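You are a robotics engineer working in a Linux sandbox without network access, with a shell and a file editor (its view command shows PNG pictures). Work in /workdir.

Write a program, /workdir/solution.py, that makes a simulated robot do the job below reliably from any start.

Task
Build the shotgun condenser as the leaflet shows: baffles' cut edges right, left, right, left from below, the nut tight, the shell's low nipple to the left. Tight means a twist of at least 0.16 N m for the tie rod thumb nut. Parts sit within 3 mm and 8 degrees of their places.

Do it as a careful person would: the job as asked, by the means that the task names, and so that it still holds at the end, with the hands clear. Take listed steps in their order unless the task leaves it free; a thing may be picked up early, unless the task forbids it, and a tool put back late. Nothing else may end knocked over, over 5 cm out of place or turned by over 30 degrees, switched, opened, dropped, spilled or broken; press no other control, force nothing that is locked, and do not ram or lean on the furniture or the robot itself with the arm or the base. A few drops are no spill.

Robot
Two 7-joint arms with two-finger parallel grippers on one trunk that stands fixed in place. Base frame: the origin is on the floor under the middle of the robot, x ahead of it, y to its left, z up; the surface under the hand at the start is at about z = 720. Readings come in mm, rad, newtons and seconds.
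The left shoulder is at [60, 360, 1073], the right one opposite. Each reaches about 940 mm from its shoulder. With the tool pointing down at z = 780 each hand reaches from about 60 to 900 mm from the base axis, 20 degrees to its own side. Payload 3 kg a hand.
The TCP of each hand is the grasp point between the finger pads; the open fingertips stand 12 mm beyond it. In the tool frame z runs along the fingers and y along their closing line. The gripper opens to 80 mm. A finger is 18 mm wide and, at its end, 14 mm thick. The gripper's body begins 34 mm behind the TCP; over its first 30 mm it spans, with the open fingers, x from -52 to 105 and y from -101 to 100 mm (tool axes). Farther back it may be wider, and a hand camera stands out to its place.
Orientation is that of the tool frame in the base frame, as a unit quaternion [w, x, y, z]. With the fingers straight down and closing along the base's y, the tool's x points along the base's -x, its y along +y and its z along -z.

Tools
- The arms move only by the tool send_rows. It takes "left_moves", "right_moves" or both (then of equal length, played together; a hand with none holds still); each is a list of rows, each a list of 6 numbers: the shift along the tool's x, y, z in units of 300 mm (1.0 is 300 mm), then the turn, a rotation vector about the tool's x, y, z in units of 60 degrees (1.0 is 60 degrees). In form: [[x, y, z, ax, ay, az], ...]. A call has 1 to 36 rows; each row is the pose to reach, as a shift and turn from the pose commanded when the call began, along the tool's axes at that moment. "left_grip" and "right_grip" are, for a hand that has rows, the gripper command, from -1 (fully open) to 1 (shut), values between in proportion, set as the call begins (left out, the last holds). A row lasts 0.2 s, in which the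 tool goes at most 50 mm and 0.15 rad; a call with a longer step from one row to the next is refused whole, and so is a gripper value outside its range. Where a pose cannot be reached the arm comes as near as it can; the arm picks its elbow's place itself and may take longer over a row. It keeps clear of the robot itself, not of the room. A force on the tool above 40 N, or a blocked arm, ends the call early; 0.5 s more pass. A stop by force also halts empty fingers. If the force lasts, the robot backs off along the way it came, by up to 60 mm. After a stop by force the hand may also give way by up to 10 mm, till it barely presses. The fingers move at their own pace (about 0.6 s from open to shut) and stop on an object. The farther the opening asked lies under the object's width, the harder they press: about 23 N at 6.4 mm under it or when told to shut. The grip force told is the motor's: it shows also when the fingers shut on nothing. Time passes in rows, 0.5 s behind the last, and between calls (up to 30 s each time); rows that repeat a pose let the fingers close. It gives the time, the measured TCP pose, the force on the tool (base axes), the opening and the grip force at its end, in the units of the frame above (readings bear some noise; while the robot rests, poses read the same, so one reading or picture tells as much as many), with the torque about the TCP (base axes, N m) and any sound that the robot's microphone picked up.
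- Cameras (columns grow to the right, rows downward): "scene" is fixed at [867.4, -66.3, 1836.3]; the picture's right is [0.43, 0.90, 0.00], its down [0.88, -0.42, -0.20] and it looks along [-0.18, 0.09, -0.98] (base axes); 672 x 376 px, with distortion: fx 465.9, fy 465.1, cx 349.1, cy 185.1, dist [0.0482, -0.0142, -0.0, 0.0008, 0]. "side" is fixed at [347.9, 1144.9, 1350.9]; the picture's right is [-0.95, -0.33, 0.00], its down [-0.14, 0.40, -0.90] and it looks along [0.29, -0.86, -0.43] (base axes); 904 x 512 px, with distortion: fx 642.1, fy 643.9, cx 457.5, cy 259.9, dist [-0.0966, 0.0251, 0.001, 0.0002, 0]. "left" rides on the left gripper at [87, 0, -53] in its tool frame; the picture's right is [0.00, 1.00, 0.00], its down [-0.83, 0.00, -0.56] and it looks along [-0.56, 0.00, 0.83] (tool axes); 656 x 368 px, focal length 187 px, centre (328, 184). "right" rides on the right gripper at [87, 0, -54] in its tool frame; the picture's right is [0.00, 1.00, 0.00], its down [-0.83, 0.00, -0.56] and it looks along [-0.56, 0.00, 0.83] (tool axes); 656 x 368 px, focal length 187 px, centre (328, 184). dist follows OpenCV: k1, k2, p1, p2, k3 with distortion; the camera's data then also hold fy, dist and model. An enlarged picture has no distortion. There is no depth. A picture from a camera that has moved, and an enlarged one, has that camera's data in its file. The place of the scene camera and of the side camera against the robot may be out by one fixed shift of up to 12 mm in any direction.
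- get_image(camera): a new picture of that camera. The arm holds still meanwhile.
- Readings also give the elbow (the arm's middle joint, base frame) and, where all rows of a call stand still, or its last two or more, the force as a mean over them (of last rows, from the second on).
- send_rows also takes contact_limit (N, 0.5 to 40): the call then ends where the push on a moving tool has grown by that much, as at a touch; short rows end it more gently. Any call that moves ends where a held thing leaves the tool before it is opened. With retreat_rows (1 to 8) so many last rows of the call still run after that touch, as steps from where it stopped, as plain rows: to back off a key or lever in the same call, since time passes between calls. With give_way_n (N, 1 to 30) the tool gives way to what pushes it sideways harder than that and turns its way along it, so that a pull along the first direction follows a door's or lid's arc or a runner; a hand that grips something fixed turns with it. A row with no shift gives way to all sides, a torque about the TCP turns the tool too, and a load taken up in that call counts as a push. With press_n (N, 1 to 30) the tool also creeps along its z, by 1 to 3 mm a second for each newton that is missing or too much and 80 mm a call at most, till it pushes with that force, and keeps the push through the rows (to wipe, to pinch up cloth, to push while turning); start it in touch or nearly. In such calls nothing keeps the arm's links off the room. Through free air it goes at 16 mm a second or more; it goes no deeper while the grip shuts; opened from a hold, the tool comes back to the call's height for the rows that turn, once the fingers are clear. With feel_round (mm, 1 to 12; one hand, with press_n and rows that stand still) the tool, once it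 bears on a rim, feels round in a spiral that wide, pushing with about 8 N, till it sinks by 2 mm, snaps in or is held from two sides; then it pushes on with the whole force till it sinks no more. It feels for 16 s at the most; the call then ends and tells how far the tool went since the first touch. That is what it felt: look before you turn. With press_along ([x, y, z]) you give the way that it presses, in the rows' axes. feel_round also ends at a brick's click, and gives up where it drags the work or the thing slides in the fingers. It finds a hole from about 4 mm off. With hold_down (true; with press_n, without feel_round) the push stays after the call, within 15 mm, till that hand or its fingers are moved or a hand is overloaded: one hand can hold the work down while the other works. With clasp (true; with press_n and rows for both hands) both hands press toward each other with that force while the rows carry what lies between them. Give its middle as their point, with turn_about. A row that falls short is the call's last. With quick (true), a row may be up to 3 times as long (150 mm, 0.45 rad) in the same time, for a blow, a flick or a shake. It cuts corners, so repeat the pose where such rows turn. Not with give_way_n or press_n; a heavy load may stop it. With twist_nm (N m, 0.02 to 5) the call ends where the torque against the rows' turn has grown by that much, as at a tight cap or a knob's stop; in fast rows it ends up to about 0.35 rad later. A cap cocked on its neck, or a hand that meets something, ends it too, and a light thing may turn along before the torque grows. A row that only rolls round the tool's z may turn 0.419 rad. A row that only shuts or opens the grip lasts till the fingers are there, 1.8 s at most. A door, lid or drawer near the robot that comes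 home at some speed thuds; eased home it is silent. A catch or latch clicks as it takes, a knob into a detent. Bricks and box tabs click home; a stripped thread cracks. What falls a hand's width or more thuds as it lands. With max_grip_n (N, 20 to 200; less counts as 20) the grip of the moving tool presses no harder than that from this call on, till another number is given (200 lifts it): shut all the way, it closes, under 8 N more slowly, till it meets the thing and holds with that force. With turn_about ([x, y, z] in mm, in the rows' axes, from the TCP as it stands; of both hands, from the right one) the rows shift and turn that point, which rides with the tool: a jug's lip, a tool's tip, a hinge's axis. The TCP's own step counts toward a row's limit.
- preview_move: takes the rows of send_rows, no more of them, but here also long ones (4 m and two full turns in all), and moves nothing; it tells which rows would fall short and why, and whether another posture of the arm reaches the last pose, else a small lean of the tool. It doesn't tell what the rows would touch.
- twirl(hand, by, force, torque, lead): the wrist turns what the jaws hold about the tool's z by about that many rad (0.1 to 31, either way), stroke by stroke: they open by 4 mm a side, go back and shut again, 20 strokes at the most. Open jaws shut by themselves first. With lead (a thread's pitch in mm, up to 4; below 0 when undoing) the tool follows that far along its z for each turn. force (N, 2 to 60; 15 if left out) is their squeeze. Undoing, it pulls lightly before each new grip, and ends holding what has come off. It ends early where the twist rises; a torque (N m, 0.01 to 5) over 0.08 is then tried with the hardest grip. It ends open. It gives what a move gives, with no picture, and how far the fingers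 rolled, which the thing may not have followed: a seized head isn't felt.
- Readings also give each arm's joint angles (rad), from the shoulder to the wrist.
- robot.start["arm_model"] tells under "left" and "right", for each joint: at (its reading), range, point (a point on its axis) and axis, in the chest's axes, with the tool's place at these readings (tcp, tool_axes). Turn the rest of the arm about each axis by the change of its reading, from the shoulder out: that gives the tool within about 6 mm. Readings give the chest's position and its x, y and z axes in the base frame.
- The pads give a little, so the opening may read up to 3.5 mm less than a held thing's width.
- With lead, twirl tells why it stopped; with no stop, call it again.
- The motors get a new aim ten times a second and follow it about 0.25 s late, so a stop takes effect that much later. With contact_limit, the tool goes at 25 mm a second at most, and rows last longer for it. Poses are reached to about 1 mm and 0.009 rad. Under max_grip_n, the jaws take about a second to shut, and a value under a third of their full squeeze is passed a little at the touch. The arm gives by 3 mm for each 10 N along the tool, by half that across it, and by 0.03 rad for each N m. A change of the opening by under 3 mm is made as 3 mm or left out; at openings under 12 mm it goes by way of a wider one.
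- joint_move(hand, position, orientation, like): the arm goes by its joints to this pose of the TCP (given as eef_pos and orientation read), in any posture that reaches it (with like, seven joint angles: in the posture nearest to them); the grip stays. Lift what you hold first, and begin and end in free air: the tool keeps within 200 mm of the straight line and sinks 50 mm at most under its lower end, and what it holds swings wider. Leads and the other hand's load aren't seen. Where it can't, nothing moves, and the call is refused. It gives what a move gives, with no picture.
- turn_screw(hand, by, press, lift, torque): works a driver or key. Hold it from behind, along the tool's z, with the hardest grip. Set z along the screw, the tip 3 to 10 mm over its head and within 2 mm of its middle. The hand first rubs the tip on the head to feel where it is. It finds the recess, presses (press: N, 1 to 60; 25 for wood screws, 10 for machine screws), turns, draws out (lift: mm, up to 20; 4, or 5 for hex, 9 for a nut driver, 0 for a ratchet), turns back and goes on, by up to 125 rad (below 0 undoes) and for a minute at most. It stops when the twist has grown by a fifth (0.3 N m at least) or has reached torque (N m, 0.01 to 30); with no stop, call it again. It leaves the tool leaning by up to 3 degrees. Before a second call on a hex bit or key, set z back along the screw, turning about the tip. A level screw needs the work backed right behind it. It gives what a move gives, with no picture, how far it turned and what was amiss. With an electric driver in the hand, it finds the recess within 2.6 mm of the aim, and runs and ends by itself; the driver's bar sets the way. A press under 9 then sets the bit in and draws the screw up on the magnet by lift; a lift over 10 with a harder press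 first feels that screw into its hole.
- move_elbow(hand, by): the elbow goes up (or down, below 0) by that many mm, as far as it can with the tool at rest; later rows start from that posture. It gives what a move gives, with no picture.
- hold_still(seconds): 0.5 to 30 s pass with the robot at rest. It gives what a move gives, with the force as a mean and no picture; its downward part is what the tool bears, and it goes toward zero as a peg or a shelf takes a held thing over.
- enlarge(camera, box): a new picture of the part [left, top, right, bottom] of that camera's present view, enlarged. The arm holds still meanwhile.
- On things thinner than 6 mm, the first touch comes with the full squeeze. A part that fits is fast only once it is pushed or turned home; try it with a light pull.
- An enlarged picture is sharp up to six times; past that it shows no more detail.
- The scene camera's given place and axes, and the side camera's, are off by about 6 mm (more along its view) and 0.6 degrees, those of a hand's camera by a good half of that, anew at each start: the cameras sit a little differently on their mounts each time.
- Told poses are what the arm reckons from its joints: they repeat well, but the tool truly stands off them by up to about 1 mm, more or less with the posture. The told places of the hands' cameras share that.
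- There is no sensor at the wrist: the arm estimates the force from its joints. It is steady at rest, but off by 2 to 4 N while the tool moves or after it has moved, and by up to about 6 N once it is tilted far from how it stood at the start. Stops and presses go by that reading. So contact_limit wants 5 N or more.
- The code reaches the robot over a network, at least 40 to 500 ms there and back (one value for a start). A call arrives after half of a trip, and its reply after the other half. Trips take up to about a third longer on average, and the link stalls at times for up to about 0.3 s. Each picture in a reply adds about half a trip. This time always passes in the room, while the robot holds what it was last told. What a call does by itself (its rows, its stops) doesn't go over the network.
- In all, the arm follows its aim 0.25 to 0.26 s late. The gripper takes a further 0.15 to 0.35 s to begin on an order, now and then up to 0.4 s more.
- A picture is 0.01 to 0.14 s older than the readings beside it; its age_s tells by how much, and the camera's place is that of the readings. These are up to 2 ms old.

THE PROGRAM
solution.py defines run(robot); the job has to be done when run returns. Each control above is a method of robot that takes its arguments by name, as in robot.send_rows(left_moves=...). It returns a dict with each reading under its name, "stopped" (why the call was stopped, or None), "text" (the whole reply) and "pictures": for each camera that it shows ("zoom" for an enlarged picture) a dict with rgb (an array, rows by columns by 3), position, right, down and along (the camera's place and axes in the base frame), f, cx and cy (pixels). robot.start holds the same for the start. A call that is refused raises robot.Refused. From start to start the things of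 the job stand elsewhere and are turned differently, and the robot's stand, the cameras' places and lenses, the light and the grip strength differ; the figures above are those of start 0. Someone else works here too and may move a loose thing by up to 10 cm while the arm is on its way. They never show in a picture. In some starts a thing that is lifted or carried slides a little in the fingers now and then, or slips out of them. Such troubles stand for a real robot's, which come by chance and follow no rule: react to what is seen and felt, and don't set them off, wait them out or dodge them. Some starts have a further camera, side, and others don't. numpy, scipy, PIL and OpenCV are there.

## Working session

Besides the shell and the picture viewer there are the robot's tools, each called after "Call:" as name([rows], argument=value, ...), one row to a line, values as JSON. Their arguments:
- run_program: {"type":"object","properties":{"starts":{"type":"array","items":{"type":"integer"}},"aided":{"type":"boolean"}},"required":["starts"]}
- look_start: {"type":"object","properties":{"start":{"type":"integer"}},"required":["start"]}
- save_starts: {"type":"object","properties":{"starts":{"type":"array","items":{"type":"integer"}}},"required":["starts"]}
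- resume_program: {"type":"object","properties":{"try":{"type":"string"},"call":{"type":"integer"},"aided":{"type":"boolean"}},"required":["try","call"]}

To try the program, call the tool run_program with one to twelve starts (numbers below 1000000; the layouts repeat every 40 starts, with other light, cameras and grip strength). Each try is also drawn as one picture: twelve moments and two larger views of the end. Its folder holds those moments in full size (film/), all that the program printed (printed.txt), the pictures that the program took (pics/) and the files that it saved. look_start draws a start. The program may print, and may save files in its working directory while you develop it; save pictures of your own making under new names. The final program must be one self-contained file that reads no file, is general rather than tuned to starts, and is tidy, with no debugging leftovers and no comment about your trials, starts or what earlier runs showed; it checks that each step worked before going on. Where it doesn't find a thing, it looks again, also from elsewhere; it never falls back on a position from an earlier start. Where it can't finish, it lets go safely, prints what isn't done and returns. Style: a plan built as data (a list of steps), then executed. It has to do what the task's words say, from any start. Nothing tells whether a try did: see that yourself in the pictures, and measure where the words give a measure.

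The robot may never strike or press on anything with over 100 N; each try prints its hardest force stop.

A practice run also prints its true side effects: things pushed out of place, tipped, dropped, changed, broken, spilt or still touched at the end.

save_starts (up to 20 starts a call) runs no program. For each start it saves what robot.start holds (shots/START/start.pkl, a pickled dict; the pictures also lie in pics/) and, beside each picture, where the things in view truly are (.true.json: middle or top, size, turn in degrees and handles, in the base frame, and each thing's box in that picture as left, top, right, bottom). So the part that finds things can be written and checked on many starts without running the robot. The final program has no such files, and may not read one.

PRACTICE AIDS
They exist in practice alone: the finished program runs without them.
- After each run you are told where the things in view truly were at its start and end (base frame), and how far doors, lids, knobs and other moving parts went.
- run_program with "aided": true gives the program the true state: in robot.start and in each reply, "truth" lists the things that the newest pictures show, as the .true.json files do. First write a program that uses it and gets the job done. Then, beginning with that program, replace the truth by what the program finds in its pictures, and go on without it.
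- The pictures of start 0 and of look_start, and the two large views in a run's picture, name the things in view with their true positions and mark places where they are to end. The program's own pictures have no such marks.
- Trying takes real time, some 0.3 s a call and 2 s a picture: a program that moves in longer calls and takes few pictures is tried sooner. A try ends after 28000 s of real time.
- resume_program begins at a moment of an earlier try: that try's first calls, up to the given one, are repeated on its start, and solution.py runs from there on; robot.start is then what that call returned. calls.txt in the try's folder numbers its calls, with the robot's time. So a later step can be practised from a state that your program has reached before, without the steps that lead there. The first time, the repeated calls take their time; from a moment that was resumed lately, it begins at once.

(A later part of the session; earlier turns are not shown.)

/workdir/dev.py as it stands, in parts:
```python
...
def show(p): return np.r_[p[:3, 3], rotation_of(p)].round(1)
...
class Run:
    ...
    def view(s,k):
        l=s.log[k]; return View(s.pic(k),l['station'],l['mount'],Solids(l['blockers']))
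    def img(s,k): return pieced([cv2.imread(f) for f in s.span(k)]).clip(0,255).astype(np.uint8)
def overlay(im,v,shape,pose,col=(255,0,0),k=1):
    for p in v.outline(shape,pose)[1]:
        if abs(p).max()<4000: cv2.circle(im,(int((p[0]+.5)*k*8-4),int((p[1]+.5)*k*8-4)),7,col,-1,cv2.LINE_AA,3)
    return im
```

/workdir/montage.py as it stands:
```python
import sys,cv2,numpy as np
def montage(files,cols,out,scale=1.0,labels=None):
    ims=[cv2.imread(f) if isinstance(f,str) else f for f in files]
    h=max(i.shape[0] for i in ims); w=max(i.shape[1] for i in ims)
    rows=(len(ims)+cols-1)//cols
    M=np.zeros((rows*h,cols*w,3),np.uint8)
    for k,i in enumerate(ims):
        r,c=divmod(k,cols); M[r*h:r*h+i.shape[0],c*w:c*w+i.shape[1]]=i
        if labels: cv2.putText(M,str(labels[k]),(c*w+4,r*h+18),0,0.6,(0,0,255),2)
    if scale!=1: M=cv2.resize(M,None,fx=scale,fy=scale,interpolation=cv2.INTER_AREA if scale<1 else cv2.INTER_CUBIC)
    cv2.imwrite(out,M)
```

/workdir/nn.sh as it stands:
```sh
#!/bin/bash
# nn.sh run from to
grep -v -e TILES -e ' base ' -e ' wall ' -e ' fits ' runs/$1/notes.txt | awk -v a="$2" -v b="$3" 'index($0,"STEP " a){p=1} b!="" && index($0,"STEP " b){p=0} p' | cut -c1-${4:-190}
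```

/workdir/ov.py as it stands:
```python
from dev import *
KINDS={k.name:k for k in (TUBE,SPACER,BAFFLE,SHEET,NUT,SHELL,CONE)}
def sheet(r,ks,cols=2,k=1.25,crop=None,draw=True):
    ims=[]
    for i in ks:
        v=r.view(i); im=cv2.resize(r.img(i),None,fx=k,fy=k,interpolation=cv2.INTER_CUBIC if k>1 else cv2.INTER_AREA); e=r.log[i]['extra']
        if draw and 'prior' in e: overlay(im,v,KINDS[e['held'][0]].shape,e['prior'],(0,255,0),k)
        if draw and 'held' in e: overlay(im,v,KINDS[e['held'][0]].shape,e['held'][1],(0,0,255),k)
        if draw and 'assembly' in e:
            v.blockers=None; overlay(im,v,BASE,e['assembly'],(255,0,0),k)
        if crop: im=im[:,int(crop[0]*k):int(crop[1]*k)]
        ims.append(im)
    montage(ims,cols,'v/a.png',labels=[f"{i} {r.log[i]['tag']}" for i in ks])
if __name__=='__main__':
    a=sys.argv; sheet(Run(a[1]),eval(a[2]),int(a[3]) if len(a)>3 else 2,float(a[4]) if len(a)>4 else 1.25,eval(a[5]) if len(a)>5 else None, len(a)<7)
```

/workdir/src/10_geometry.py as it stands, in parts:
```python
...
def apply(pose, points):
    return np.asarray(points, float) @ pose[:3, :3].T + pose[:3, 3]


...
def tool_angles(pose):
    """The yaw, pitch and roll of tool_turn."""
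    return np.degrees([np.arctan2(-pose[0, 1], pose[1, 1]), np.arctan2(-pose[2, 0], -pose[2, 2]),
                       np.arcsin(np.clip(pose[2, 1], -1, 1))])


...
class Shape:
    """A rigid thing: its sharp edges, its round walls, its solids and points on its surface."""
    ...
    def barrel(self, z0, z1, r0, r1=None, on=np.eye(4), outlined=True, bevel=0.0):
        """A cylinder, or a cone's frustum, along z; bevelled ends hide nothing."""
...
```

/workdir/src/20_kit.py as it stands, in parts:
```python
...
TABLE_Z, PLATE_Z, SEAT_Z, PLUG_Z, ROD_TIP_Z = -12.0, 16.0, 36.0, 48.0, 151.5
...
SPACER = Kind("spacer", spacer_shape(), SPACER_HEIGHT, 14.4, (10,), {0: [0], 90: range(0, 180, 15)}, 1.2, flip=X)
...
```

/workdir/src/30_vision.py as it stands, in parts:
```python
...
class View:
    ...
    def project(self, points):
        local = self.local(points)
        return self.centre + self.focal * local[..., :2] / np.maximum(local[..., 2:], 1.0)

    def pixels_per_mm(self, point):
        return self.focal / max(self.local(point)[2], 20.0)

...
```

```bash
cd /workdir && ls runs/013_start16; sed -n '52,66p' runs/013_start16/calls.txt | cut -c1-260; ./nn.sh 013_start16 "tube 1" "tube 2" 250 | head -40; ./nn.sh 013_start16 "cone" "" 250 | head -40
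```

```text
calls.txt
film
film.png
log.pkl
notes.txt
pics
printed.txt
solution.py
states.pkl
52 75.9 s enlarge
53 76.1 s enlarge
54 80.5 s enlarge
55 80.9 s enlarge
56 81.2 s enlarge
57 81.6 s enlarge
58 82.0 s enlarge
59 96.6 s send_rows
60 96.8 s enlarge
61 99.7 s send_rows
62 100.8 s send_rows
63 102.8 s send_rows
64 103.7 s send_rows
65 105.1 s send_rows
66 107.8 s send_rows
  75.3 c58 p39 STEP tube 1
  75.3 c58 p39 choose 32.48 left [79.6 360.5 -0.1 0.0 -0.0 0.0] pick [60.00 -16.00 -0.00] hold [0.60 1.00 100.80] -16 open 24.7 drop [-150.00 -16.00 -0.00] [11.00 11.00 36.00] seat 0
  96.6 c60 p40 confirm tube 0.78 [79.6 360.5 -0.1 0.0 -0.0 0.0] -> [79.5 360.0 -0.2 0.0 -0.0 -0.0]
 100.8 c62 p40 gap 12.2 26.7
 102.8 c63 p40 STOP send_rows stopped in row 6 (left hand): the held thing left the tool; the comman
 102.8 c63 p40 MISHAP stopped in row 6 (left hand): the held thing left the tool; the commanded pose is now the measured one
 107.8 c67 p41 confirm tube 0.83 [80.0 360.0 0.0 0.0 0.0 0.0] -> [79.8 359.8 -0.0 0.0 0.0 -0.0]
 107.8 c67 p41 choose 32.48 left [79.8 359.8 -0.0 0.0 0.0 -0.0] pick [60.00 -16.00 0.00] hold [0.60 1.00 100.80] -16 open 24.7 drop [-150.00 -16.00 -0.00] [11.00 11.00 36.00] seat 0
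 120.6 c69 p42 confirm tube 0.78 [79.8 359.8 -0.0 0.0 0.0 -0.0] -> [79.4 359.4 -0.2 0.0 0.0 0.0]
 124.8 c71 p42 gap 12.2 27.2
 128.0 c72 p42 SHORT [28.7 103.7 266.3 -123.0 -114.7 -17.3] [73.5 336.5 265.7 63.7 -152.1 8.9] 8 [0.059, 1.147, 0.141, 0.428, 0.093, 1.742, 0.93]
 128.0 c72 p42 MISHAP the arm fell short
 130.5 c75 p42 SHORT [23.6 80.3 266.3 -137.3 -99.5 -19.3] [70.4 330.6 266.0 59.2 -153.7 8.4] 6 [0.066, 1.131, 0.145, 0.456, 0.084, 1.74, 0.88]
 130.5 c75 p42 MISHAP the arm fell short
 133.1 c78 p42 SHORT [23.0 79.0 266.3 -137.9 -98.7 -19.4] [66.8 324.9 265.7 54.5 -155.5 7.8] 6 [0.079, 1.14, 0.147, 0.436, 0.073, 1.759, 0.831]
 133.1 c78 p42 MISHAP the arm fell short
 144.8 c83 p42 STOP send_rows stopped in row 12 (left hand): the force on the tool changed by as muc
 150.9 c87 p43 leads tube [0] [(0.82, [-127, 0, 51]), (0.62, [-126, 0, 51]), (0.47, [-118, 49, 51]), (0.47, [-133, 103, 51])]
 150.9 c88 p44 confirm tube 0.85 [-126.7 0.1 -0.0 -0.0 -0.0 0.0] -> [-125.5 0.7 -0.0 0.0 -0.0 0.0]
 150.9 c88 p44 choose 30.01 left [-125.5 0.7 -0.0 0.0 -0.0 0.0] pick [-45.00 -16.00 0.00] hold [0.80 -0.80 100.80] -16 open 24.7 drop [-150.00 -16.00 0.00] [11.00 11.00 36.00] seat 0
 165.5 c90 p45 confirm tube 0.71 [-125.5 0.7 -0.0 0.0 -0.0 0.0] -> [-125.8 0.7 0.0 0.0 -0.0 0.0]
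 170.0 c92 p45 gap 11.9 27.2
 175.6 c96 p46 miss [-1.36 0.94 110.40] [0.50 -0.02 -0.02]
 178.8 c100 p47 miss [-0.28 -0.01 0.35] [-0.01 0.06 0.08]
 183.2 c101 p47 SHORT [10.4 10.0 134.5 -168.4 -45.4 -23.7] [12.3 10.7 137.2 -168.4 -45.6 -23.6] 0 [0.424, 1.178, 0.438, 0.817, -0.723, 1.152, -1.744]
 183.2 c101 p47 lowered 0.19 [0.1, -0.1, 4.2]
 183.2 c104 p48 before release [0.29 -0.15 0.25] [0.08 0.20 -0.01]
 187.3 c108 p49 seat 0.92[0.2 0.2 -0.2 0.0 -0.1 -0.0] 0.92[0.2 0.2 -0.2 0.0 -0.1 -0.0]
 888.9 c468 p134 STEP cone
 888.9 c468 p134 choose 41.31 right [144.2 -307.7 -3.8 -0.0 16.0 0.3] pick [0.00 10.00 -0.00] hold [-6.70 -0.00 61.20] 26 open 34.6 drop [15.00 26.00 0.00] [0.00 0.00 123.30] seat 0
 894.5 c470 p135 confirm cone 0.79 [144.2 -307.7 -3.8 -0.0 16.0 0.3] -> [143.8 -307.7 -4.1 0.0 16.0 -0.1]
 898.8 c472 p135 gap 22.1 27.1
 901.8 c473 p135 STOP send_rows stopped in row 12 (right hand): the held thing left the tool; the comm
 901.8 c473 p135 MISHAP stopped in row 12 (right hand): the held thing left the tool; the commanded pose is now the measured one
 905.2 c477 p136 leads cone [0] []
 905.2 c477 p136 leads cone [16, 109] []
 913.1 c479 p137 leads cone [0] []
 913.1 c479 p137 leads cone [16, 109] []
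 921.7 c482 p139 leads cone [0] []
 921.7 c482 p139 leads cone [16, 109] [(0.72, [285, -318, 10]), (0.72, [285, -318, 10]), (0.61, [294, -330, 10]), (0.61, [290, -334, 10]), (0.47, [284, -328, 10])]
 921.7 c483 p140 confirm cone 0.82 [257.5 -333.9 20.7 -28.9 106.1 20.6] -> [257.5 -333.5 22.0 -33.2 105.8 17.2]
 921.7 c483 p140 MISHAP no hold on a cone is to be had
 937.5 c484 p140 MISHAP no hold on a cone is to be had
 938.6 c485 p140 MISHAP no hold on a cone is to be had
 939.7 c486 p140 MISHAP no hold on a cone is to be had
 940.7 c487 p140 MISHAP no hold on a cone is to be had
 941.8 c488 p140 MISHAP no hold on a cone is to be had
 942.9 c489 p140 MISHAP no hold on a cone is to be had
 944.0 c490 p140 MISHAP no hold on a cone is to be had
 945.1 c491 p140 MISHAP no hold on a cone is to be had
 946.1 c492 p140 MISHAP no hold on a cone is to be had
 947.5 c493 p140 MISHAP no hold on a cone is to be had
```

```bash
cd /workdir && ./nn.sh 013_start6 "baffle 2" "spacer 3" 220 | head -40; ./nn.sh 013_start6 "spacer 3" "baffle 3" 220 | head -40;  ./nn.sh 013_start6 "baffle 4" "" 220 | head -32
```

```text
 446.0 c266 p114 STEP baffle 2, cut edge left
 446.0 c266 p114 choose 13.27 left [1.1 135.2 12.1 -0.0 -0.0 -0.0] pick [-75.00 0.00 0.00] hold [0.00 0.00 5.00] 0 open 61.7 drop [-75.00 -0.00 0.00] [0.00 0.00 125.00] seat 0
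 452.9 c268 p115 confirm baffle 0.21 [1.1 135.2 12.1 -0.0 -0.0 -0.0] -> [-2.4 132.6 11.9 -0.0 -0.0 -38.9]
 452.9 c268 p115 MISHAP the baffle is no longer where it was
 460.9 c271 p116 confirm baffle 0.68 [0.0 135.0 12.0 0.0 0.0 0.0] -> [-0.4 130.8 12.1 32.5 -2.9 -7.5]
 460.9 c272 p117 confirm baffle 0.11 [0.0 215.0 12.0 0.0 0.0 180.0] -> [-10.4 226.7 12.0 -0.0 -0.0 90.0]
 460.9 c272 p117 choose 13.67 left [1.1 375.1 12.1 0.0 0.0 -179.9] pick [75.00 0.00 -0.00] hold [0.00 0.00 5.00] 0 open 61.7 drop [-105.00 -0.00 0.00] [0.00 0.00 125.00] seat 0
 472.0 c274 p118 confirm baffle 0.96 [1.1 375.1 12.1 0.0 0.0 -179.9] -> [-0.5 376.3 10.7 -0.0 -0.0 -179.9]
 472.0 c274 p118 choose 13.67 left [-0.5 376.3 10.7 -0.0 -0.0 -179.9] pick [75.00 -0.00 0.00] hold [0.00 0.00 5.00] 0 open 61.7 drop [-105.00 -0.00 0.00] [0.00 0.00 125.00] seat 0
 478.3 c276 p118 gap 48.6 40.2
 486.8 c281 p119 twist 0.86 0.37
 486.8 c281 p119 miss [-0.72 -1.13 14.66] [-0.25 -0.31 -0.15]
 489.4 c285 p120 twist 0.92 0.63
 489.4 c285 p120 miss [-0.12 -0.20 -0.01] [0.19 -0.09 -0.11]
 494.9 c286 p120 lowered 0.0 [0.7, -1.6, -0.4]
 494.9 c291 p122 before release [-0.38 -2.85 -1.37] [-0.65 0.05 3.21]
 494.9 c291 p122 MISHAP the part has not gone on
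 500.4 c297 p123 twist 0.86 0.38
 500.4 c297 p123 miss [1.32 0.65 15.57] [0.23 -0.11 -3.29]
 502.9 c301 p124 twist 0.91 0.51
 502.9 c301 p124 miss [0.18 0.49 -0.01] [0.27 -0.13 -0.31]
 508.3 c302 p124 lowered 0.0 [-0.5, -0.4, -1.3]
 508.3 c307 p126 before release [-0.34 -0.46 -0.22] [0.15 -0.06 0.36]
 513.1 c312 p127 seat 0.71[-0.1 0.1 0.2 -0.1 -0.1 0.4] 0.71[-0.1 0.1 0.2 -0.1 -0.1 0.4]
 513.1 c312 p127 STEP spacer 3
 513.1 c312 p127 choose 5.46 left [-87.9 124.9 0.0 -0.0 -0.0 0.0] pick [-30.00 0.00 0.00] hold [0.00 0.00 17.00] 0 open 26.4 drop [0.00 -0.00 0.00] [0.00 0.00 140.50] seat 0
 521.1 c314 p128 confirm spacer 0.86 [-87.9 124.9 0.0 -0.0 -0.0 0.0] -> [-90.6 126.1 -0.6 0.0 0.0 0.0]
 521.1 c314 p128 choose 7.24 left [-90.6 126.1 -0.6 0.0 0.0 0.0] pick [-30.00 -0.00 0.00] hold [0.00 0.00 17.00] 0 open 26.4 drop [-0.00 -0.00 0.00] [0.00 0.00 140.50] seat 0
 526.5 c316 p128 gap 14.6 40.0
 528.5 c317 p128 INJECT spacer 3 88.29 [-110.00 107.79 95.14]
 529.8 c318 p128 MISHAP injected drop
 534.8 c323 p130 leads spacer [0] [(0.92, [-109, 107, 8]), (0.9, [-109, 107, 8]), (0.57, [-8, 212, 19]), (0.52, [-9, 208, 23]), (0.48, [-113, 107, 7]), (0.4, [-19, 116, 8])]
 534.8 c324 p131 confirm spacer 0.91 [-108.8 106.9 0.0 -0.0 -0.0 0.0] -> [-108.7 107.0 0.0 0.0 -0.0 0.0]
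 534.8 c324 p131 choose 5.35 left [-108.7 107.0 0.0 0.0 -0.0 0.0] pick [-30.00 0.00 0.00] hold [0.00 0.00 17.00] 0 open 26.4 drop [0.00 -0.00 0.00] [0.00 0.00 140.50] seat 0
 542.3 c326 p132 confirm spacer 0.86 [-108.7 107.0 0.0 0.0 -0.0 0.0] -> [-110.2 107.5 -0.7 0.0 0.0 0.0]
 546.5 c328 p132 gap 14.6 39.9
 550.2 c332 p133 miss [-0.42 -0.26 8.61] [-0.21 0.04 -0.01]
 554.1 c333 p133 STOP send_rows stopped in row 10 (left hand): the force on the tool changed by as muc
 554.1 c333 p133 lowered 9.46 [0.0, 0.1, -0.1]
 554.1 c336 p134 before release [0.51 -0.13 9.47] [-0.15 0.09 -0.02]
 554.1 c336 p134 MISHAP the part has not gone on
 559.0 c342 p135 miss [0.61 -0.30 8.63] [-0.06 0.05 -0.07]
 563.5 c343 p135 lowered 0.0 [-1.1, -0.4, 0.9]
 563.5 c346 p136 before release [-0.02 -0.12 0.87] [0.55 -0.23 0.04]
 567.5 c351 p137 seat 0.87[-0.1 -0.1 -0.0 0.0 -0.3 0.0] 0.87[-0.1 -0.1 -0.0 0.0 -0.3 0.0]
 623.1 c390 p146 STEP baffle 4, cut edge left
 623.1 c390 p146 choose 42.37 left [-0.4 130.8 12.1 32.5 -2.9 -7.5] pick [-98.00 -17.00 1.00] hold [0.00 1.90 7.70] 16 open 61.7 drop [-90.00 16.00 0.00] [0.00 0.00 125.00] seat 0
 630.0 c392 p147 confirm baffle 0.81 [-0.4 130.8 12.1 32.5 -2.9 -7.5] -> [-2.9 125.0 10.3 29.4 -2.2 -8.3]
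 630.0 c392 p147 choose 41.27 left [-2.9 125.0 10.3 29.4 -2.2 -8.3] pick [-99.00 -13.00 0.00] hold [0.00 1.90 7.70] 16 open 61.7 drop [-90.00 16.00 0.00] [0.00 0.00 125.00] seat 0
 636.1 c394 p147 gap 48.8 39.4
 639.8 c398 p148 twist 0.9 0.26
 639.8 c398 p148 miss [0.29 0.19 15.73] [0.17 0.25 0.03]
 642.1 c402 p149 twist 0.89 -0.42
 642.1 c402 p149 miss [0.07 0.36 -0.03] [-0.25 0.13 0.04]
 647.9 c403 p149 lowered -0.0 [-1.4, -0.4, 1.0]
 647.9 c406 p150 before release [0.68 -4.55 0.83] [53.78 3.32 2.58]
 647.9 c406 p150 MISHAP the part has not gone on
 654.1 c410 p151 twist 0.02 4.55
 654.1 c410 p151 MISHAP the part cannot be put down well as it is held
 661.6 c414 p151 SHORT [-130.0 -114.5 152.9 45.7 102.2 -26.1] [-131.3 -116.5 201.8 45.9 102.8 -25.6] 0 [2.272, 1.723, -1.41, 2.199, 2.854, 0.759, -1.297]
 661.6 c414 p151 MISHAP the arm fell short
 668.4 c418 p151 SHORT [-132.5 230.3 151.9 3.1 111.1 4.1] [-132.2 229.8 164.5 2.9 111.8 4.3] 0 [2.288, 1.723, -1.122, 2.628, 2.862, 0.463, -0.99]
 668.4 c418 p151 MISHAP the arm fell short
 689.1 c426 p151 SHORT [-125.0 120.0 300.0 0.0 180.0 0.0] [-129.1 121.5 281.6 24.8 148.6 -2.7] 0 [-2.267, -0.12, 2.852, 2.053, 2.855, -0.506, -2.66]
 689.1 c426 p151 MISHAP the arm fell short
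 690.8 c428 p151 SHORT [-50.0 215.0 300.0 0.0 180.0 0.0] [-127.8 124.0 281.4 23.7 149.4 -2.3] 0 [-2.271, -0.129, 2.847, 2.04, 2.866, -0.522, -2.66]
 690.8 c428 p151 MISHAP the arm fell short
 692.5 c430 p151 SHORT [-50.0 215.0 300.0 0.0 180.0 0.0] [-126.7 127.0 281.5 22.7 150.1 -1.0] 0 [-2.262, -0.14, 2.838, 2.03, 2.852, -0.541, -2.635]
 692.5 c430 p151 MISHAP the arm fell short
 694.2 c432 p151 SHORT [-50.0 215.0 300.0 0.0 180.0 0.0] [-124.1 129.8 282.7 22.3 150.8 -0.5] 0 [-2.276, -0.148, 2.838, 2.014, 2.873, -0.559, -2.658]
 694.2 c432 p151 MISHAP the arm fell short
 695.9 c434 p151 SHORT [-50.0 215.0 300.0 0.0 180.0 0.0] [-123.2 132.1 282.9 21.8 151.1 0.1] 0 [-2.272, -0.154, 2.833, 2.009, 2.868, -0.567, -2.651]
 695.9 c434 p151 MISHAP the arm fell short
 697.5 c436 p151 SHORT [-50.0 215.0 300.0 0.0 180.0 0.0] [-122.8 133.6 281.8 21.2 151.2 0.2] 0 [-2.269, -0.155, 2.829, 2.009, 2.862, -0.567, -2.639]
 697.5 c436 p151 MISHAP the arm fell short
 699.2 c438 p151 SHORT [-50.0 215.0 300.0 0.0 180.0 0.0] [-121.6 136.2 280.9 20.4 151.3 0.4] 0 [-2.269, -0.157, 2.824, 2.011, 2.861, -0.565, -2.634]
 699.2 c438 p151 MISHAP the arm fell short
```

```bash
cd /workdir && for s in 1 3 4 5 23; do echo "== $s"; grep -v -e TILES -e ' base ' -e ' wall ' runs/013_start$s/notes.txt | grep -B7 "has not gone on" | grep -e miss -e lowered -e before -e STOP -e twist -e FEEL | cut -c1-120; done; grep " p150 " runs/013_start6/notes.txt | cut -c1-250; grep -e " p121 " -e " p122 " runs/013_start6/notes.txt | cut -c1-250; python3 ov.py runs/013_start6 "[149,150,121,122]" 4 0.6
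```

```text
== 1
 426.1 c291 p107 miss [-0.10 0.98 6.05] [1.06 0.59 1.10]
 428.5 c295 p108 miss [0.15 -0.23 -0.49] [0.06 0.56 0.42]
 432.3 c296 p108 STOP send_rows stopped in row 9 (left hand): the force on the tool changed by as much
 432.3 c296 p108 lowered 8.92 [1.4, -0.6, 2.2]
 432.3 c299 p109 before release [0.19 -0.34 9.46] [-0.23 0.24 -0.31]
== 3
 608.3 c345 p146 miss [-0.58 0.05 7.86] [0.05 -0.39 -0.08]
 613.6 c346 p146 STOP send_rows stopped in row 10 (left hand): the force on the tool changed by as muc
 613.6 c346 p146 lowered 9.4 [0.3, -0.8, -0.7]
 613.6 c349 p147 before release [0.14 -0.58 9.93] [0.13 1.43 0.10]
== 4
 318.6 c232 p81 miss [2.41 0.51 13.61] [3.06 0.09 1.10]
 320.9 c236 p82 twist 0.91 -0.4
 320.9 c236 p82 miss [-0.33 0.54 -1.03] [0.05 0.17 0.59]
 326.2 c237 p82 lowered -0.0 [0.5, 0.3, 0.4]
 326.2 c240 p83 before release [-1.95 -3.58 -12.95] [59.29 17.44 3.26]
 339.4 c253 p86 miss [-0.50 -0.64 15.04] [-0.10 -0.17 0.24]
 341.8 c257 p87 twist 0.9 -0.45
 341.8 c257 p87 miss [-0.59 0.46 -0.86] [-0.37 0.33 -0.29]
 347.3 c258 p87 lowered 0.0 [0.0, -1.0, 0.2]
 347.3 c261 p88 before release [-1.38 -3.67 -14.06] [57.44 16.87 3.53]
 358.6 c272 p91 miss [0.06 0.53 3.11] [0.68 -1.60 0.40]
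 361.0 c276 p92 twist 0.88 -0.41
 361.0 c276 p92 miss [0.15 0.90 -0.58] [-0.25 -0.14 0.11]
 366.2 c277 p92 lowered -0.0 [0.3, -0.8, -0.1]
 366.2 c280 p93 before release [-1.24 -4.27 -13.46] [58.65 16.43 1.59]
 675.3 c443 p141 miss [-0.48 -0.79 29.59] [-0.14 -0.05 -0.13]
 677.3 c447 p142 miss [0.54 -1.08 1.21] [0.12 0.21 0.51]
 680.6 c448 p142 STOP send_rows stopped in row 8 (left hand): the force on the tool changed by as much
 680.6 c448 p142 lowered 8.19 [0.2, 0.7, 1.4]
 680.6 c451 p143 before release [-0.53 -0.15 7.39] [-0.27 -0.16 -0.26]
 684.9 c457 p144 miss [-0.27 -2.01 28.82] [0.12 -0.04 0.10]
 686.9 c461 p145 miss [0.16 0.11 0.82] [0.19 0.14 -0.29]
 690.1 c462 p145 STOP send_rows stopped in row 8 (left hand): the force on the tool changed by as much
 690.1 c462 p145 lowered 8.51 [0.0, 2.5, 0.5]
 690.1 c465 p146 before release [-0.70 -1.17 7.33] [-1.08 -0.32 1.11]
 698.6 c479 p149 miss [-1.47 -1.20 0.29] [0.17 -0.03 0.03]
 700.6 c483 p150 miss [-0.31 -0.07 -0.09] [0.01 0.10 0.10]
 704.0 c484 p150 STOP send_rows stopped in row 8 (left hand): the force on the tool changed by as much
 704.0 c484 p150 lowered 8.31 [-1.4, 1.4, 1.4]
 704.0 c487 p151 before release [-0.44 -0.53 7.42] [0.05 -0.14 0.08]
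== 5
 426.1 c306 p98 miss [0.95 -1.50 6.79] [0.15 -0.15 -0.11]
 428.4 c310 p99 miss [-0.10 0.66 -0.55] [0.18 -0.20 0.34]
 432.3 c311 p99 STOP send_rows stopped in row 9 (left hand): the force on the tool changed by as much
 432.3 c311 p99 lowered 10.12 [0.0, -1.0, -0.2]
 432.3 c314 p100 before release [0.71 -0.05 10.09] [0.06 0.43 -0.13]
== 23
 470.9 c326 p107 miss [-0.70 -0.86 39.87] [-0.53 -0.18 0.43]
 473.5 c330 p108 miss [-0.17 1.05 -0.06] [-0.13 0.12 -0.07]
 476.9 c331 p108 lowered -0.0 [-1.0, -2.1, 1.8]
 476.9 c334 p109 before release [1.38 -0.05 1.68] [-0.90 -14.86 0.73]
 647.9 c406 p150 fits 0.38[0.1 0.0 -0.1 0.0 0.0 -0.0] 0.38[0.1 0.0 -0.1 0.0 0.1 -0.0] 0.52[-7.4 0.6 2.2 2.5 54.1 -3.0]
 647.9 c406 p150 base 0.66 [-0.88 0.15 -1.55] [-0.10 -0.01 0.04]
 647.9 c406 p150 before release [0.68 -4.55 0.83] [53.78 3.32 2.58]
 647.9 c406 p150 MISHAP the part has not gone on
 494.9 c289 p121 fits 0.41[-0.0 -0.0 0.0 0.0 -0.0 -0.1] 0.41[-0.0 -0.0 0.0 0.0 -0.0 -0.1] 0.40[-2.9 0.7 11.0 -1.2 61.8 1.8]
 494.9 c291 p122 fits 0.43[0.0 -0.1 0.1 0.0 0.0 0.1] 0.58[-2.5 0.7 1.7 -0.0 -0.8 -3.2] 0.31[-2.0 0.3 10.5 0.1 57.0 -0.3]
 494.9 c291 p122 base 0.75 [-1.19 0.59 -2.00] [0.00 -0.00 -0.02]
 494.9 c291 p122 before release [-0.38 -2.85 -1.37] [-0.65 0.05 3.21]
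 494.9 c291 p122 MISHAP the part has not gone on
```

View /workdir/v/a.png

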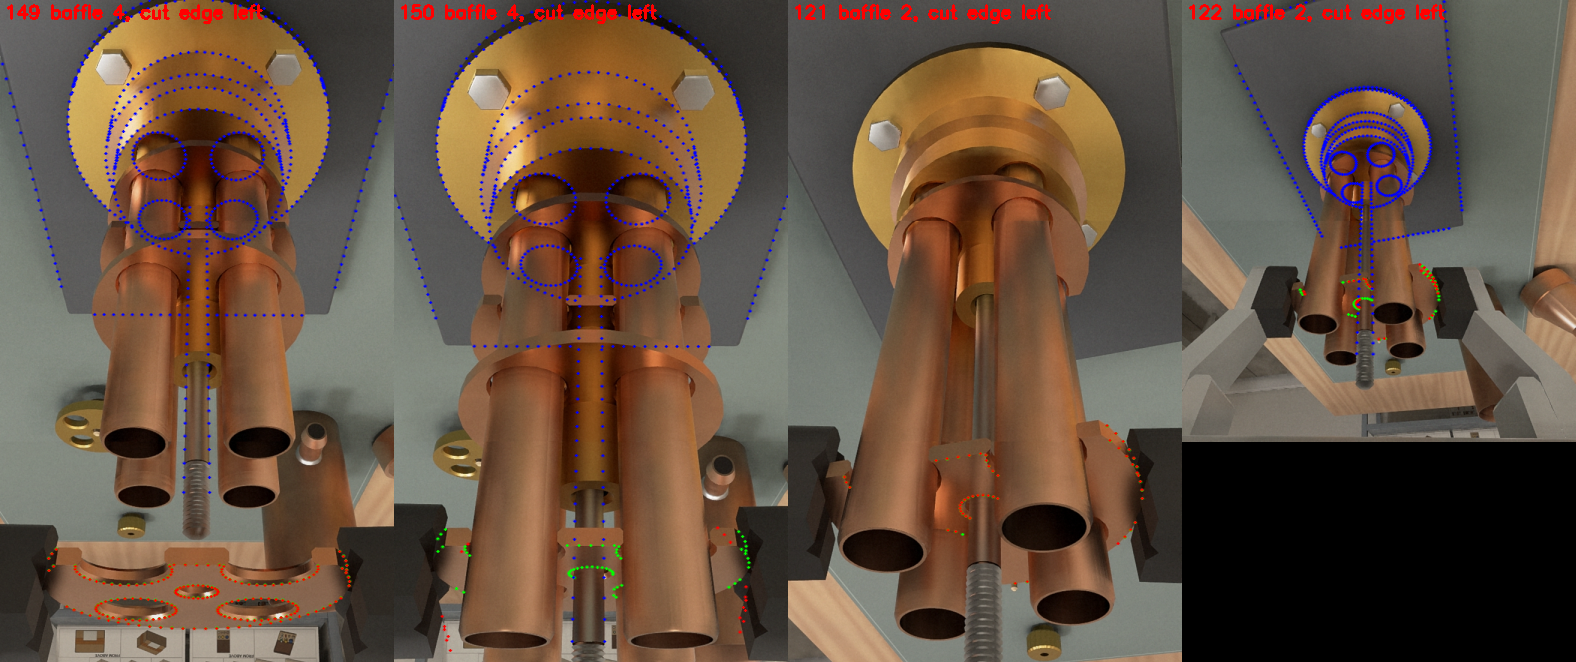

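```bash
cd /workdir && cat > t14.py <<'EOF'
from dev import *
ims=[];lab=[]
for s,k in ((1,109),(3,147),(4,143),(4,146),(4,151),(5,100),(6,134),(23,109)):
    r=Run(f'runs/013_start{s}'); v=r.view(k); e=r.log[k]['extra']; im=r.img(k)
    overlay(im,v,SPACER.shape,e['held'][1],(0,0,255)); v.blockers=None
    rod=Shape().barrel(100,ROD_TIP_Z,2.42); overlay(im,v,rod,e['assembly'],(255,0,0))
    c=v.project(apply(e['assembly'],(0,0,150))).astype(int); h=int(22*v.pixels_per_mm((0,0,150)))
    im=cv2.copyMakeBorder(im,400,400,400,400,0)[c[1]+400-h:c[1]+400+h,c[0]+400-h:c[0]+400+h]
    ims.append(cv2.resize(im,(380,380),interpolation=cv2.INTER_CUBIC)); lab.append(f'{s} {k} yaw{tool_angles(r.log[k]["pose"]).round()[:2]}')
    print(s,k,show(e['assembly']),show(e['held'][1]))
montage(ims,4,'v/a.png',labels=lab)
EOF
python3 t14.py
```

```text
1 109 [ 0.7  0.1  0.1 -0.  -0.  -0.1] [  0.8  -0.1 150.1  -0.1   0.4  77.6]
3 147 [ 0.4  0.4 -0.8 -0.1 -0.1 -0.1] [  0.2  -0.  149.7   0.1   1.3   0. ]
4 143 [ 0.3  1.7  0.5  0.  -0.  -0.1] [ -0.3   1.5 151.4  -0.3  -0.2   0.3]
4 146 [ 0.4  1.6  0.5  0.  -0.  -0.1] [ -0.4   0.5 151.3  -1.1  -0.3   1.6]
4 151 [ 0.2  1.7  0.4 -0.  -0.  -0.1] [ -0.3   1.2 151.3   0.   -0.2   0.6]
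5 100 [ 0.3  0.2 -0.3  0.  -0.1 -0.1] [  0.8   0.1 150.3   0.3   0.2  89.8]
6 134 [-0.1  0.5 -2.6  0.  -0.1 -0. ] [  0.2   0.3 147.4  -0.1   0.   30. ]
23 109 [ 0.1 -0.   0.4 -0.  -0.1  0. ] [  1.3  -0.  147.5  -0.9 -14.9   0.8]
```

View /workdir/v/a.png

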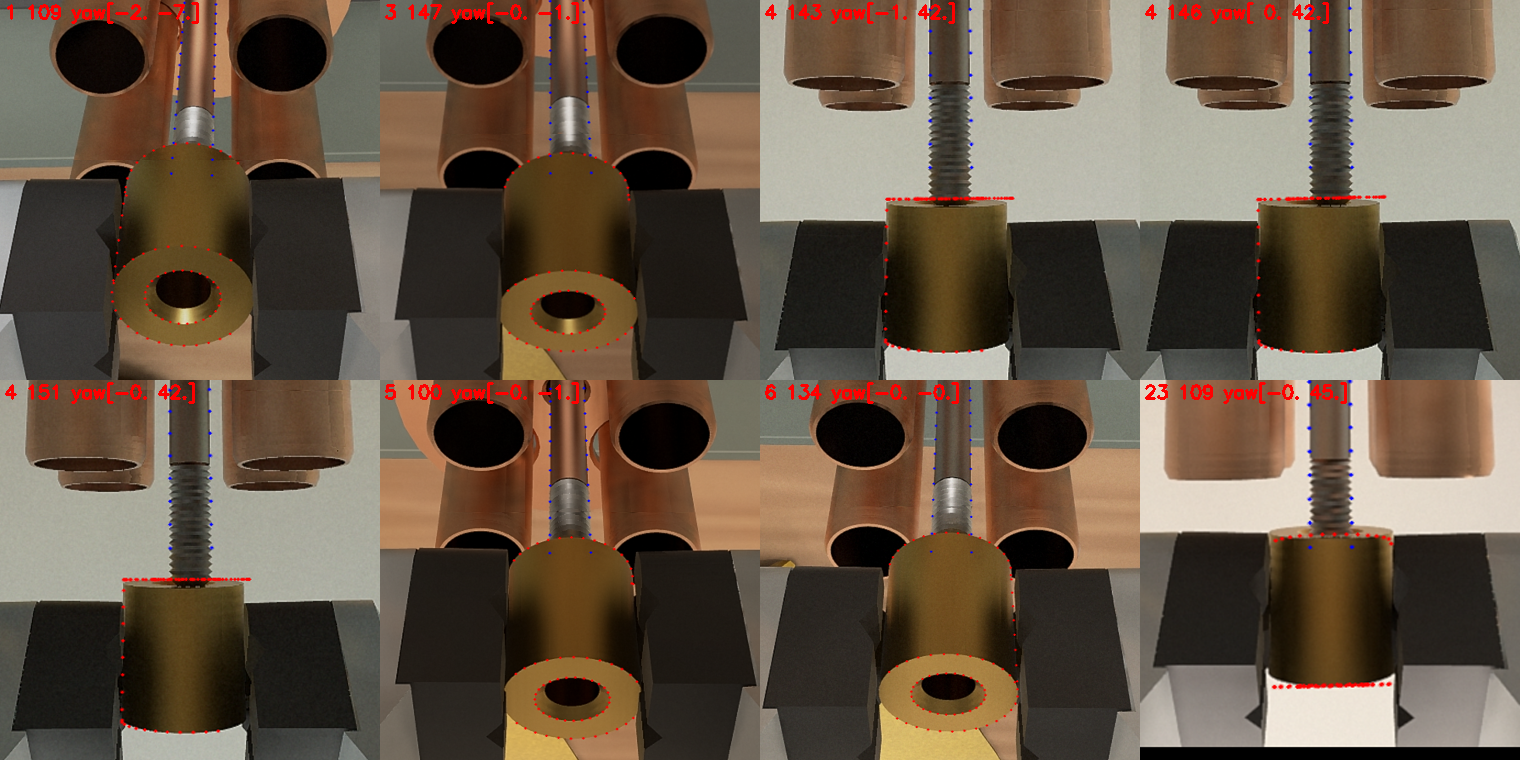

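```bash
cd /workdir && grep -c FEEL runs/013_*/notes.txt | tr '\n' ' '; for s in 2 7 8; do echo "== $s"; grep -v -e TILES -e ' base ' -e ' wall ' runs/013_start$s/notes.txt | awk '/STEP tube 4/{p=1} p' | grep -e choose -e MISHAP -e SHORT -e 'confirm tube 0\.[6-9]' | cut -c1-200 | head -14; done
```

```text
runs/013_start0/notes.txt:0 runs/013_start1/notes.txt:0 runs/013_start10/notes.txt:0 runs/013_start16/notes.txt:1 runs/013_start2/notes.txt:0 runs/013_start23/notes.txt:0 runs/013_start3/notes.txt:0 runs/013_start4/notes.txt:0 runs/013_start5/notes.txt:1 runs/013_start6/notes.txt:0 runs/013_start7/notes.txt:0 runs/013_start8/notes.txt:0 == 2
 339.9 c187 p91 choose 10.28 left [78.3 249.4 5.9 -0.0 0.0 0.0] pick [-15.00 -0.00 -0.00] hold [-2.90 0.80 101.00] 0 open 24.7 drop [-45.00 -0.00 0.00] [-11.00 11.00 36.00] seat 0
 347.9 c189 p92 MISHAP the tube is no longer where it was
 384.7 c216 p115 confirm tube 0.61 [-111.5 241.4 -0.0 0.0 0.0 -0.0] -> [-106.3 250.7 -0.3 4.1 -0.8 0.1]
 384.7 c216 p115 choose -1.67 left [-106.3 250.7 -0.3 4.1 -0.8 0.1] pick [-15.00 -0.00 4.00] hold [-2.90 0.80 101.00] 0 open 24.7 drop [-45.00 -0.00 0.00] [-11.00 11.00 36.00] seat 0
 401.9 c218 p116 MISHAP the tube is no longer where it was
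 441.3 c244 p138 confirm tube 0.82 [-102.3 201.2 -0.0 -0.0 0.0 -0.0] -> [-91.7 197.3 2.8 -2.5 -5.9 -0.0]
 441.3 c244 p138 choose -3.19 left [-91.7 197.3 2.8 -2.5 -5.9 -0.0] pick [-23.00 6.00 -0.00] hold [-2.80 1.20 101.00] 0 open 24.7 drop [-45.00 -0.00 0.00] [-11.00 11.00 36.00] seat 0
 458.0 c246 p139 MISHAP the tube is no longer where it was
 483.1 c264 p153 confirm tube 0.82 [-105.0 251.0 -0.8 5.5 -3.8 -0.1] -> [-104.8 251.5 0.7 5.5 -3.8 0.2]
 483.1 c264 p153 choose -0.41 left [-104.8 251.5 0.7 5.5 -3.8 0.2] pick [55.00 7.00 -0.00] hold [-1.70 -2.50 101.00] 0 open 24.7 drop [-45.00 -0.00 0.00] [-11.00 11.00 36.00] seat 0
 498.9 c266 p154 MISHAP the tube is no longer where it was
 529.0 c286 p170 confirm tube 0.81 [-102.2 201.7 0.0 0.0 0.0 0.0] -> [-91.3 197.2 1.6 -2.5 -6.1 -0.1]
 529.0 c286 p170 choose -3.17 left [-91.3 197.2 1.6 -2.5 -6.1 -0.1] pick [-23.00 7.00 0.00] hold [-2.80 1.10 101.00] 0 open 24.7 drop [-45.00 -0.00 0.00] [-11.00 11.00 36.00] seat 0
 545.6 c288 p171 MISHAP the tube is no longer where it was
== 7
 380.1 c230 p131 confirm tube 0.81 [-94.7 214.3 -0.0 0.0 -0.0 0.0] -> [-80.9 213.9 -0.5 -0.2 -7.4 0.1]
 380.1 c230 p131 choose -2.2 left [-80.9 213.9 -0.5 -0.2 -7.4 0.1] pick [-2.00 7.00 0.00] hold [-3.00 0.10 101.00] 0 open 24.7 drop [-45.00 -0.00 0.00] [-11.00 11.00 36.00] seat 0
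 391.8 c232 p132 MISHAP the tube is no longer where it was
 412.0 c250 p146 confirm tube 0.62 [-91.2 186.0 -0.0 0.0 -0.0 -0.0] -> [-76.6 179.4 3.1 -3.9 -8.3 -0.0]
 412.0 c251 p147 confirm tube 0.69 [-94.9 213.9 -0.0 -0.0 0.0 0.0] -> [-82.0 215.7 -0.2 0.9 -7.0 0.3]
 601.0 c336 p222 confirm tube 0.68 [138.5 -162.7 6.1 -95.0 48.2 95.0] -> [139.5 -162.6 6.2 -95.0 48.2 95.0]
 601.0 c336 p222 choose 153.28 right [139.5 -162.6 6.2 -95.0 48.2 95.0] pick [-54.00 -28.00 -0.00] hold [-11.00 -0.00 96.60] 62 open 24.7 drop [-45.00 62.00 -0.00] [-11.00 11.00 36.00] seat 0
 617.0 c338 p223 MISHAP the tube is no longer where it was
 647.3 c361 p241 confirm tube 0.74 [-95.5 214.1 -0.0 0.0 0.0 0.0] -> [-82.4 215.7 -1.0 0.8 -7.0 -0.2]
 730.6 c402 p279 confirm tube 0.68 [138.1 211.3 6.2 -59.0 75.3 59.0] -> [127.0 218.4 6.1 -53.2 79.4 52.1]
 730.6 c402 p279 MISHAP no hold on a tube is to be had
 762.0 c403 p279 MISHAP no hold on a tube is to be had
 767.4 c404 p279 MISHAP no hold on a tube is to be had
 773.1 c405 p279 MISHAP no hold on a tube is to be had
== 8
 438.1 c222 p135 SHORT [-90.0 520.0 300.0 0.0 180.0 0.0] [-92.0 520.2 297.2 0.3 179.8 -0.5] 0 [-0.288, 0.038, 0.073, 2.138, 0.005, 0.965, -0.222]
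 509.2 c253 p161 confirm tube 0.61 [141.7 104.3 6.2 -35.4 84.9 35.4] -> [144.0 107.2 6.2 -32.2 85.8 32.2]
 509.2 c253 p161 choose 116.44 left [144.0 107.2 6.2 -32.2 85.8 32.2] pick [-139.00 -28.00 -0.00] hold [-9.80 -0.00 98.80] 62 open 24.7 drop [-45.00 62.00 0.00] [-11.00 11.00 36.00] seat 0
 531.1 c256 p162 MISHAP the tube is no longer where it was
 537.6 c258 p162 SHORT [106.7 165.8 300.0 0.0 180.0 0.0] [142.2 116.9 195.1 -144.8 -79.4 -31.8] 0 [0.396, 1.272, 0.23, 0.456, -0.656, 1.408, -1.576]
 537.6 c258 p162 MISHAP the arm fell short
 610.6 c290 p190 SHORT [-90.0 -25.0 260.0 0.0 -180.0 -0.0] [-88.2 -25.7 257.3 -0.4 179.8 0.6] 0 [0.536, 0.51, 0.173, 1.573, -0.103, 1.07, 0.74]
 663.5 c315 p213 confirm tube 0.63 [143.1 109.5 6.2 -33.6 85.4 33.6] -> [146.0 106.7 6.1 -32.9 85.6 32.9]
 663.5 c315 p213 MISHAP no hold on a tube is to be had
 682.0 c316 p213 MISHAP no hold on a tube is to be had
 685.7 c317 p213 MISHAP no hold on a tube is to be had
 689.3 c318 p213 MISHAP no hold on a tube is to be had
 692.8 c319 p213 MISHAP no hold on a tube is to be had
 696.5 c320 p213 MISHAP no hold on a tube is to be had
```

```bash
cd /workdir && python3 - <<'EOF'
from dev import *
ims=[];lab=[]
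for s,k in ((8,161),(8,162),(7,279),(7,131),(2,138),(7,222)):
    r=Run(f'runs/013_start{s}'); ims.append(r.img(k)); lab.append(f'{s} {k}')
for s in (2,7):
    f=sorted(glob.glob(f'runs/013_start{s}/film/*'))[-1]; im=cv2.imread(f); ims.append(cv2.resize(im,(656,368))); lab.append(f.split('/',1)[1])
montage(ims,2,'v/a.png',labels=lab)
EOF
ls runs/013_start2/film; grep FEEL runs/013_start{16,5}/notes.txt | cut -c1-400
```

```text
00_0s.png
01_59s.png
02_99s.png
03_168s.png
04_290s.png
05_446s.png
06_619s.png
07_887s.png
08_1103s.png
09_1369s.png
10_1601s.png
11_1927s.png
runs/013_start16/notes.txt: 592.2 c378 p116 FEEL ['the right tool went since the first touch: [-0.8, -0.8, -0.1]', 'stopped in row 3 (right hand): it sank and bears again, or is held from two sides; the commanded pose is now the measured one']
runs/013_start5/notes.txt: 473.1 c344 p106 FEEL ['the right tool went since the first touch: [-1.1, -0.3, -17.6]', 'stopped in row 3 (right hand): it sank and bears again, or is held from two sides; the commanded pose is now the measured one']
```

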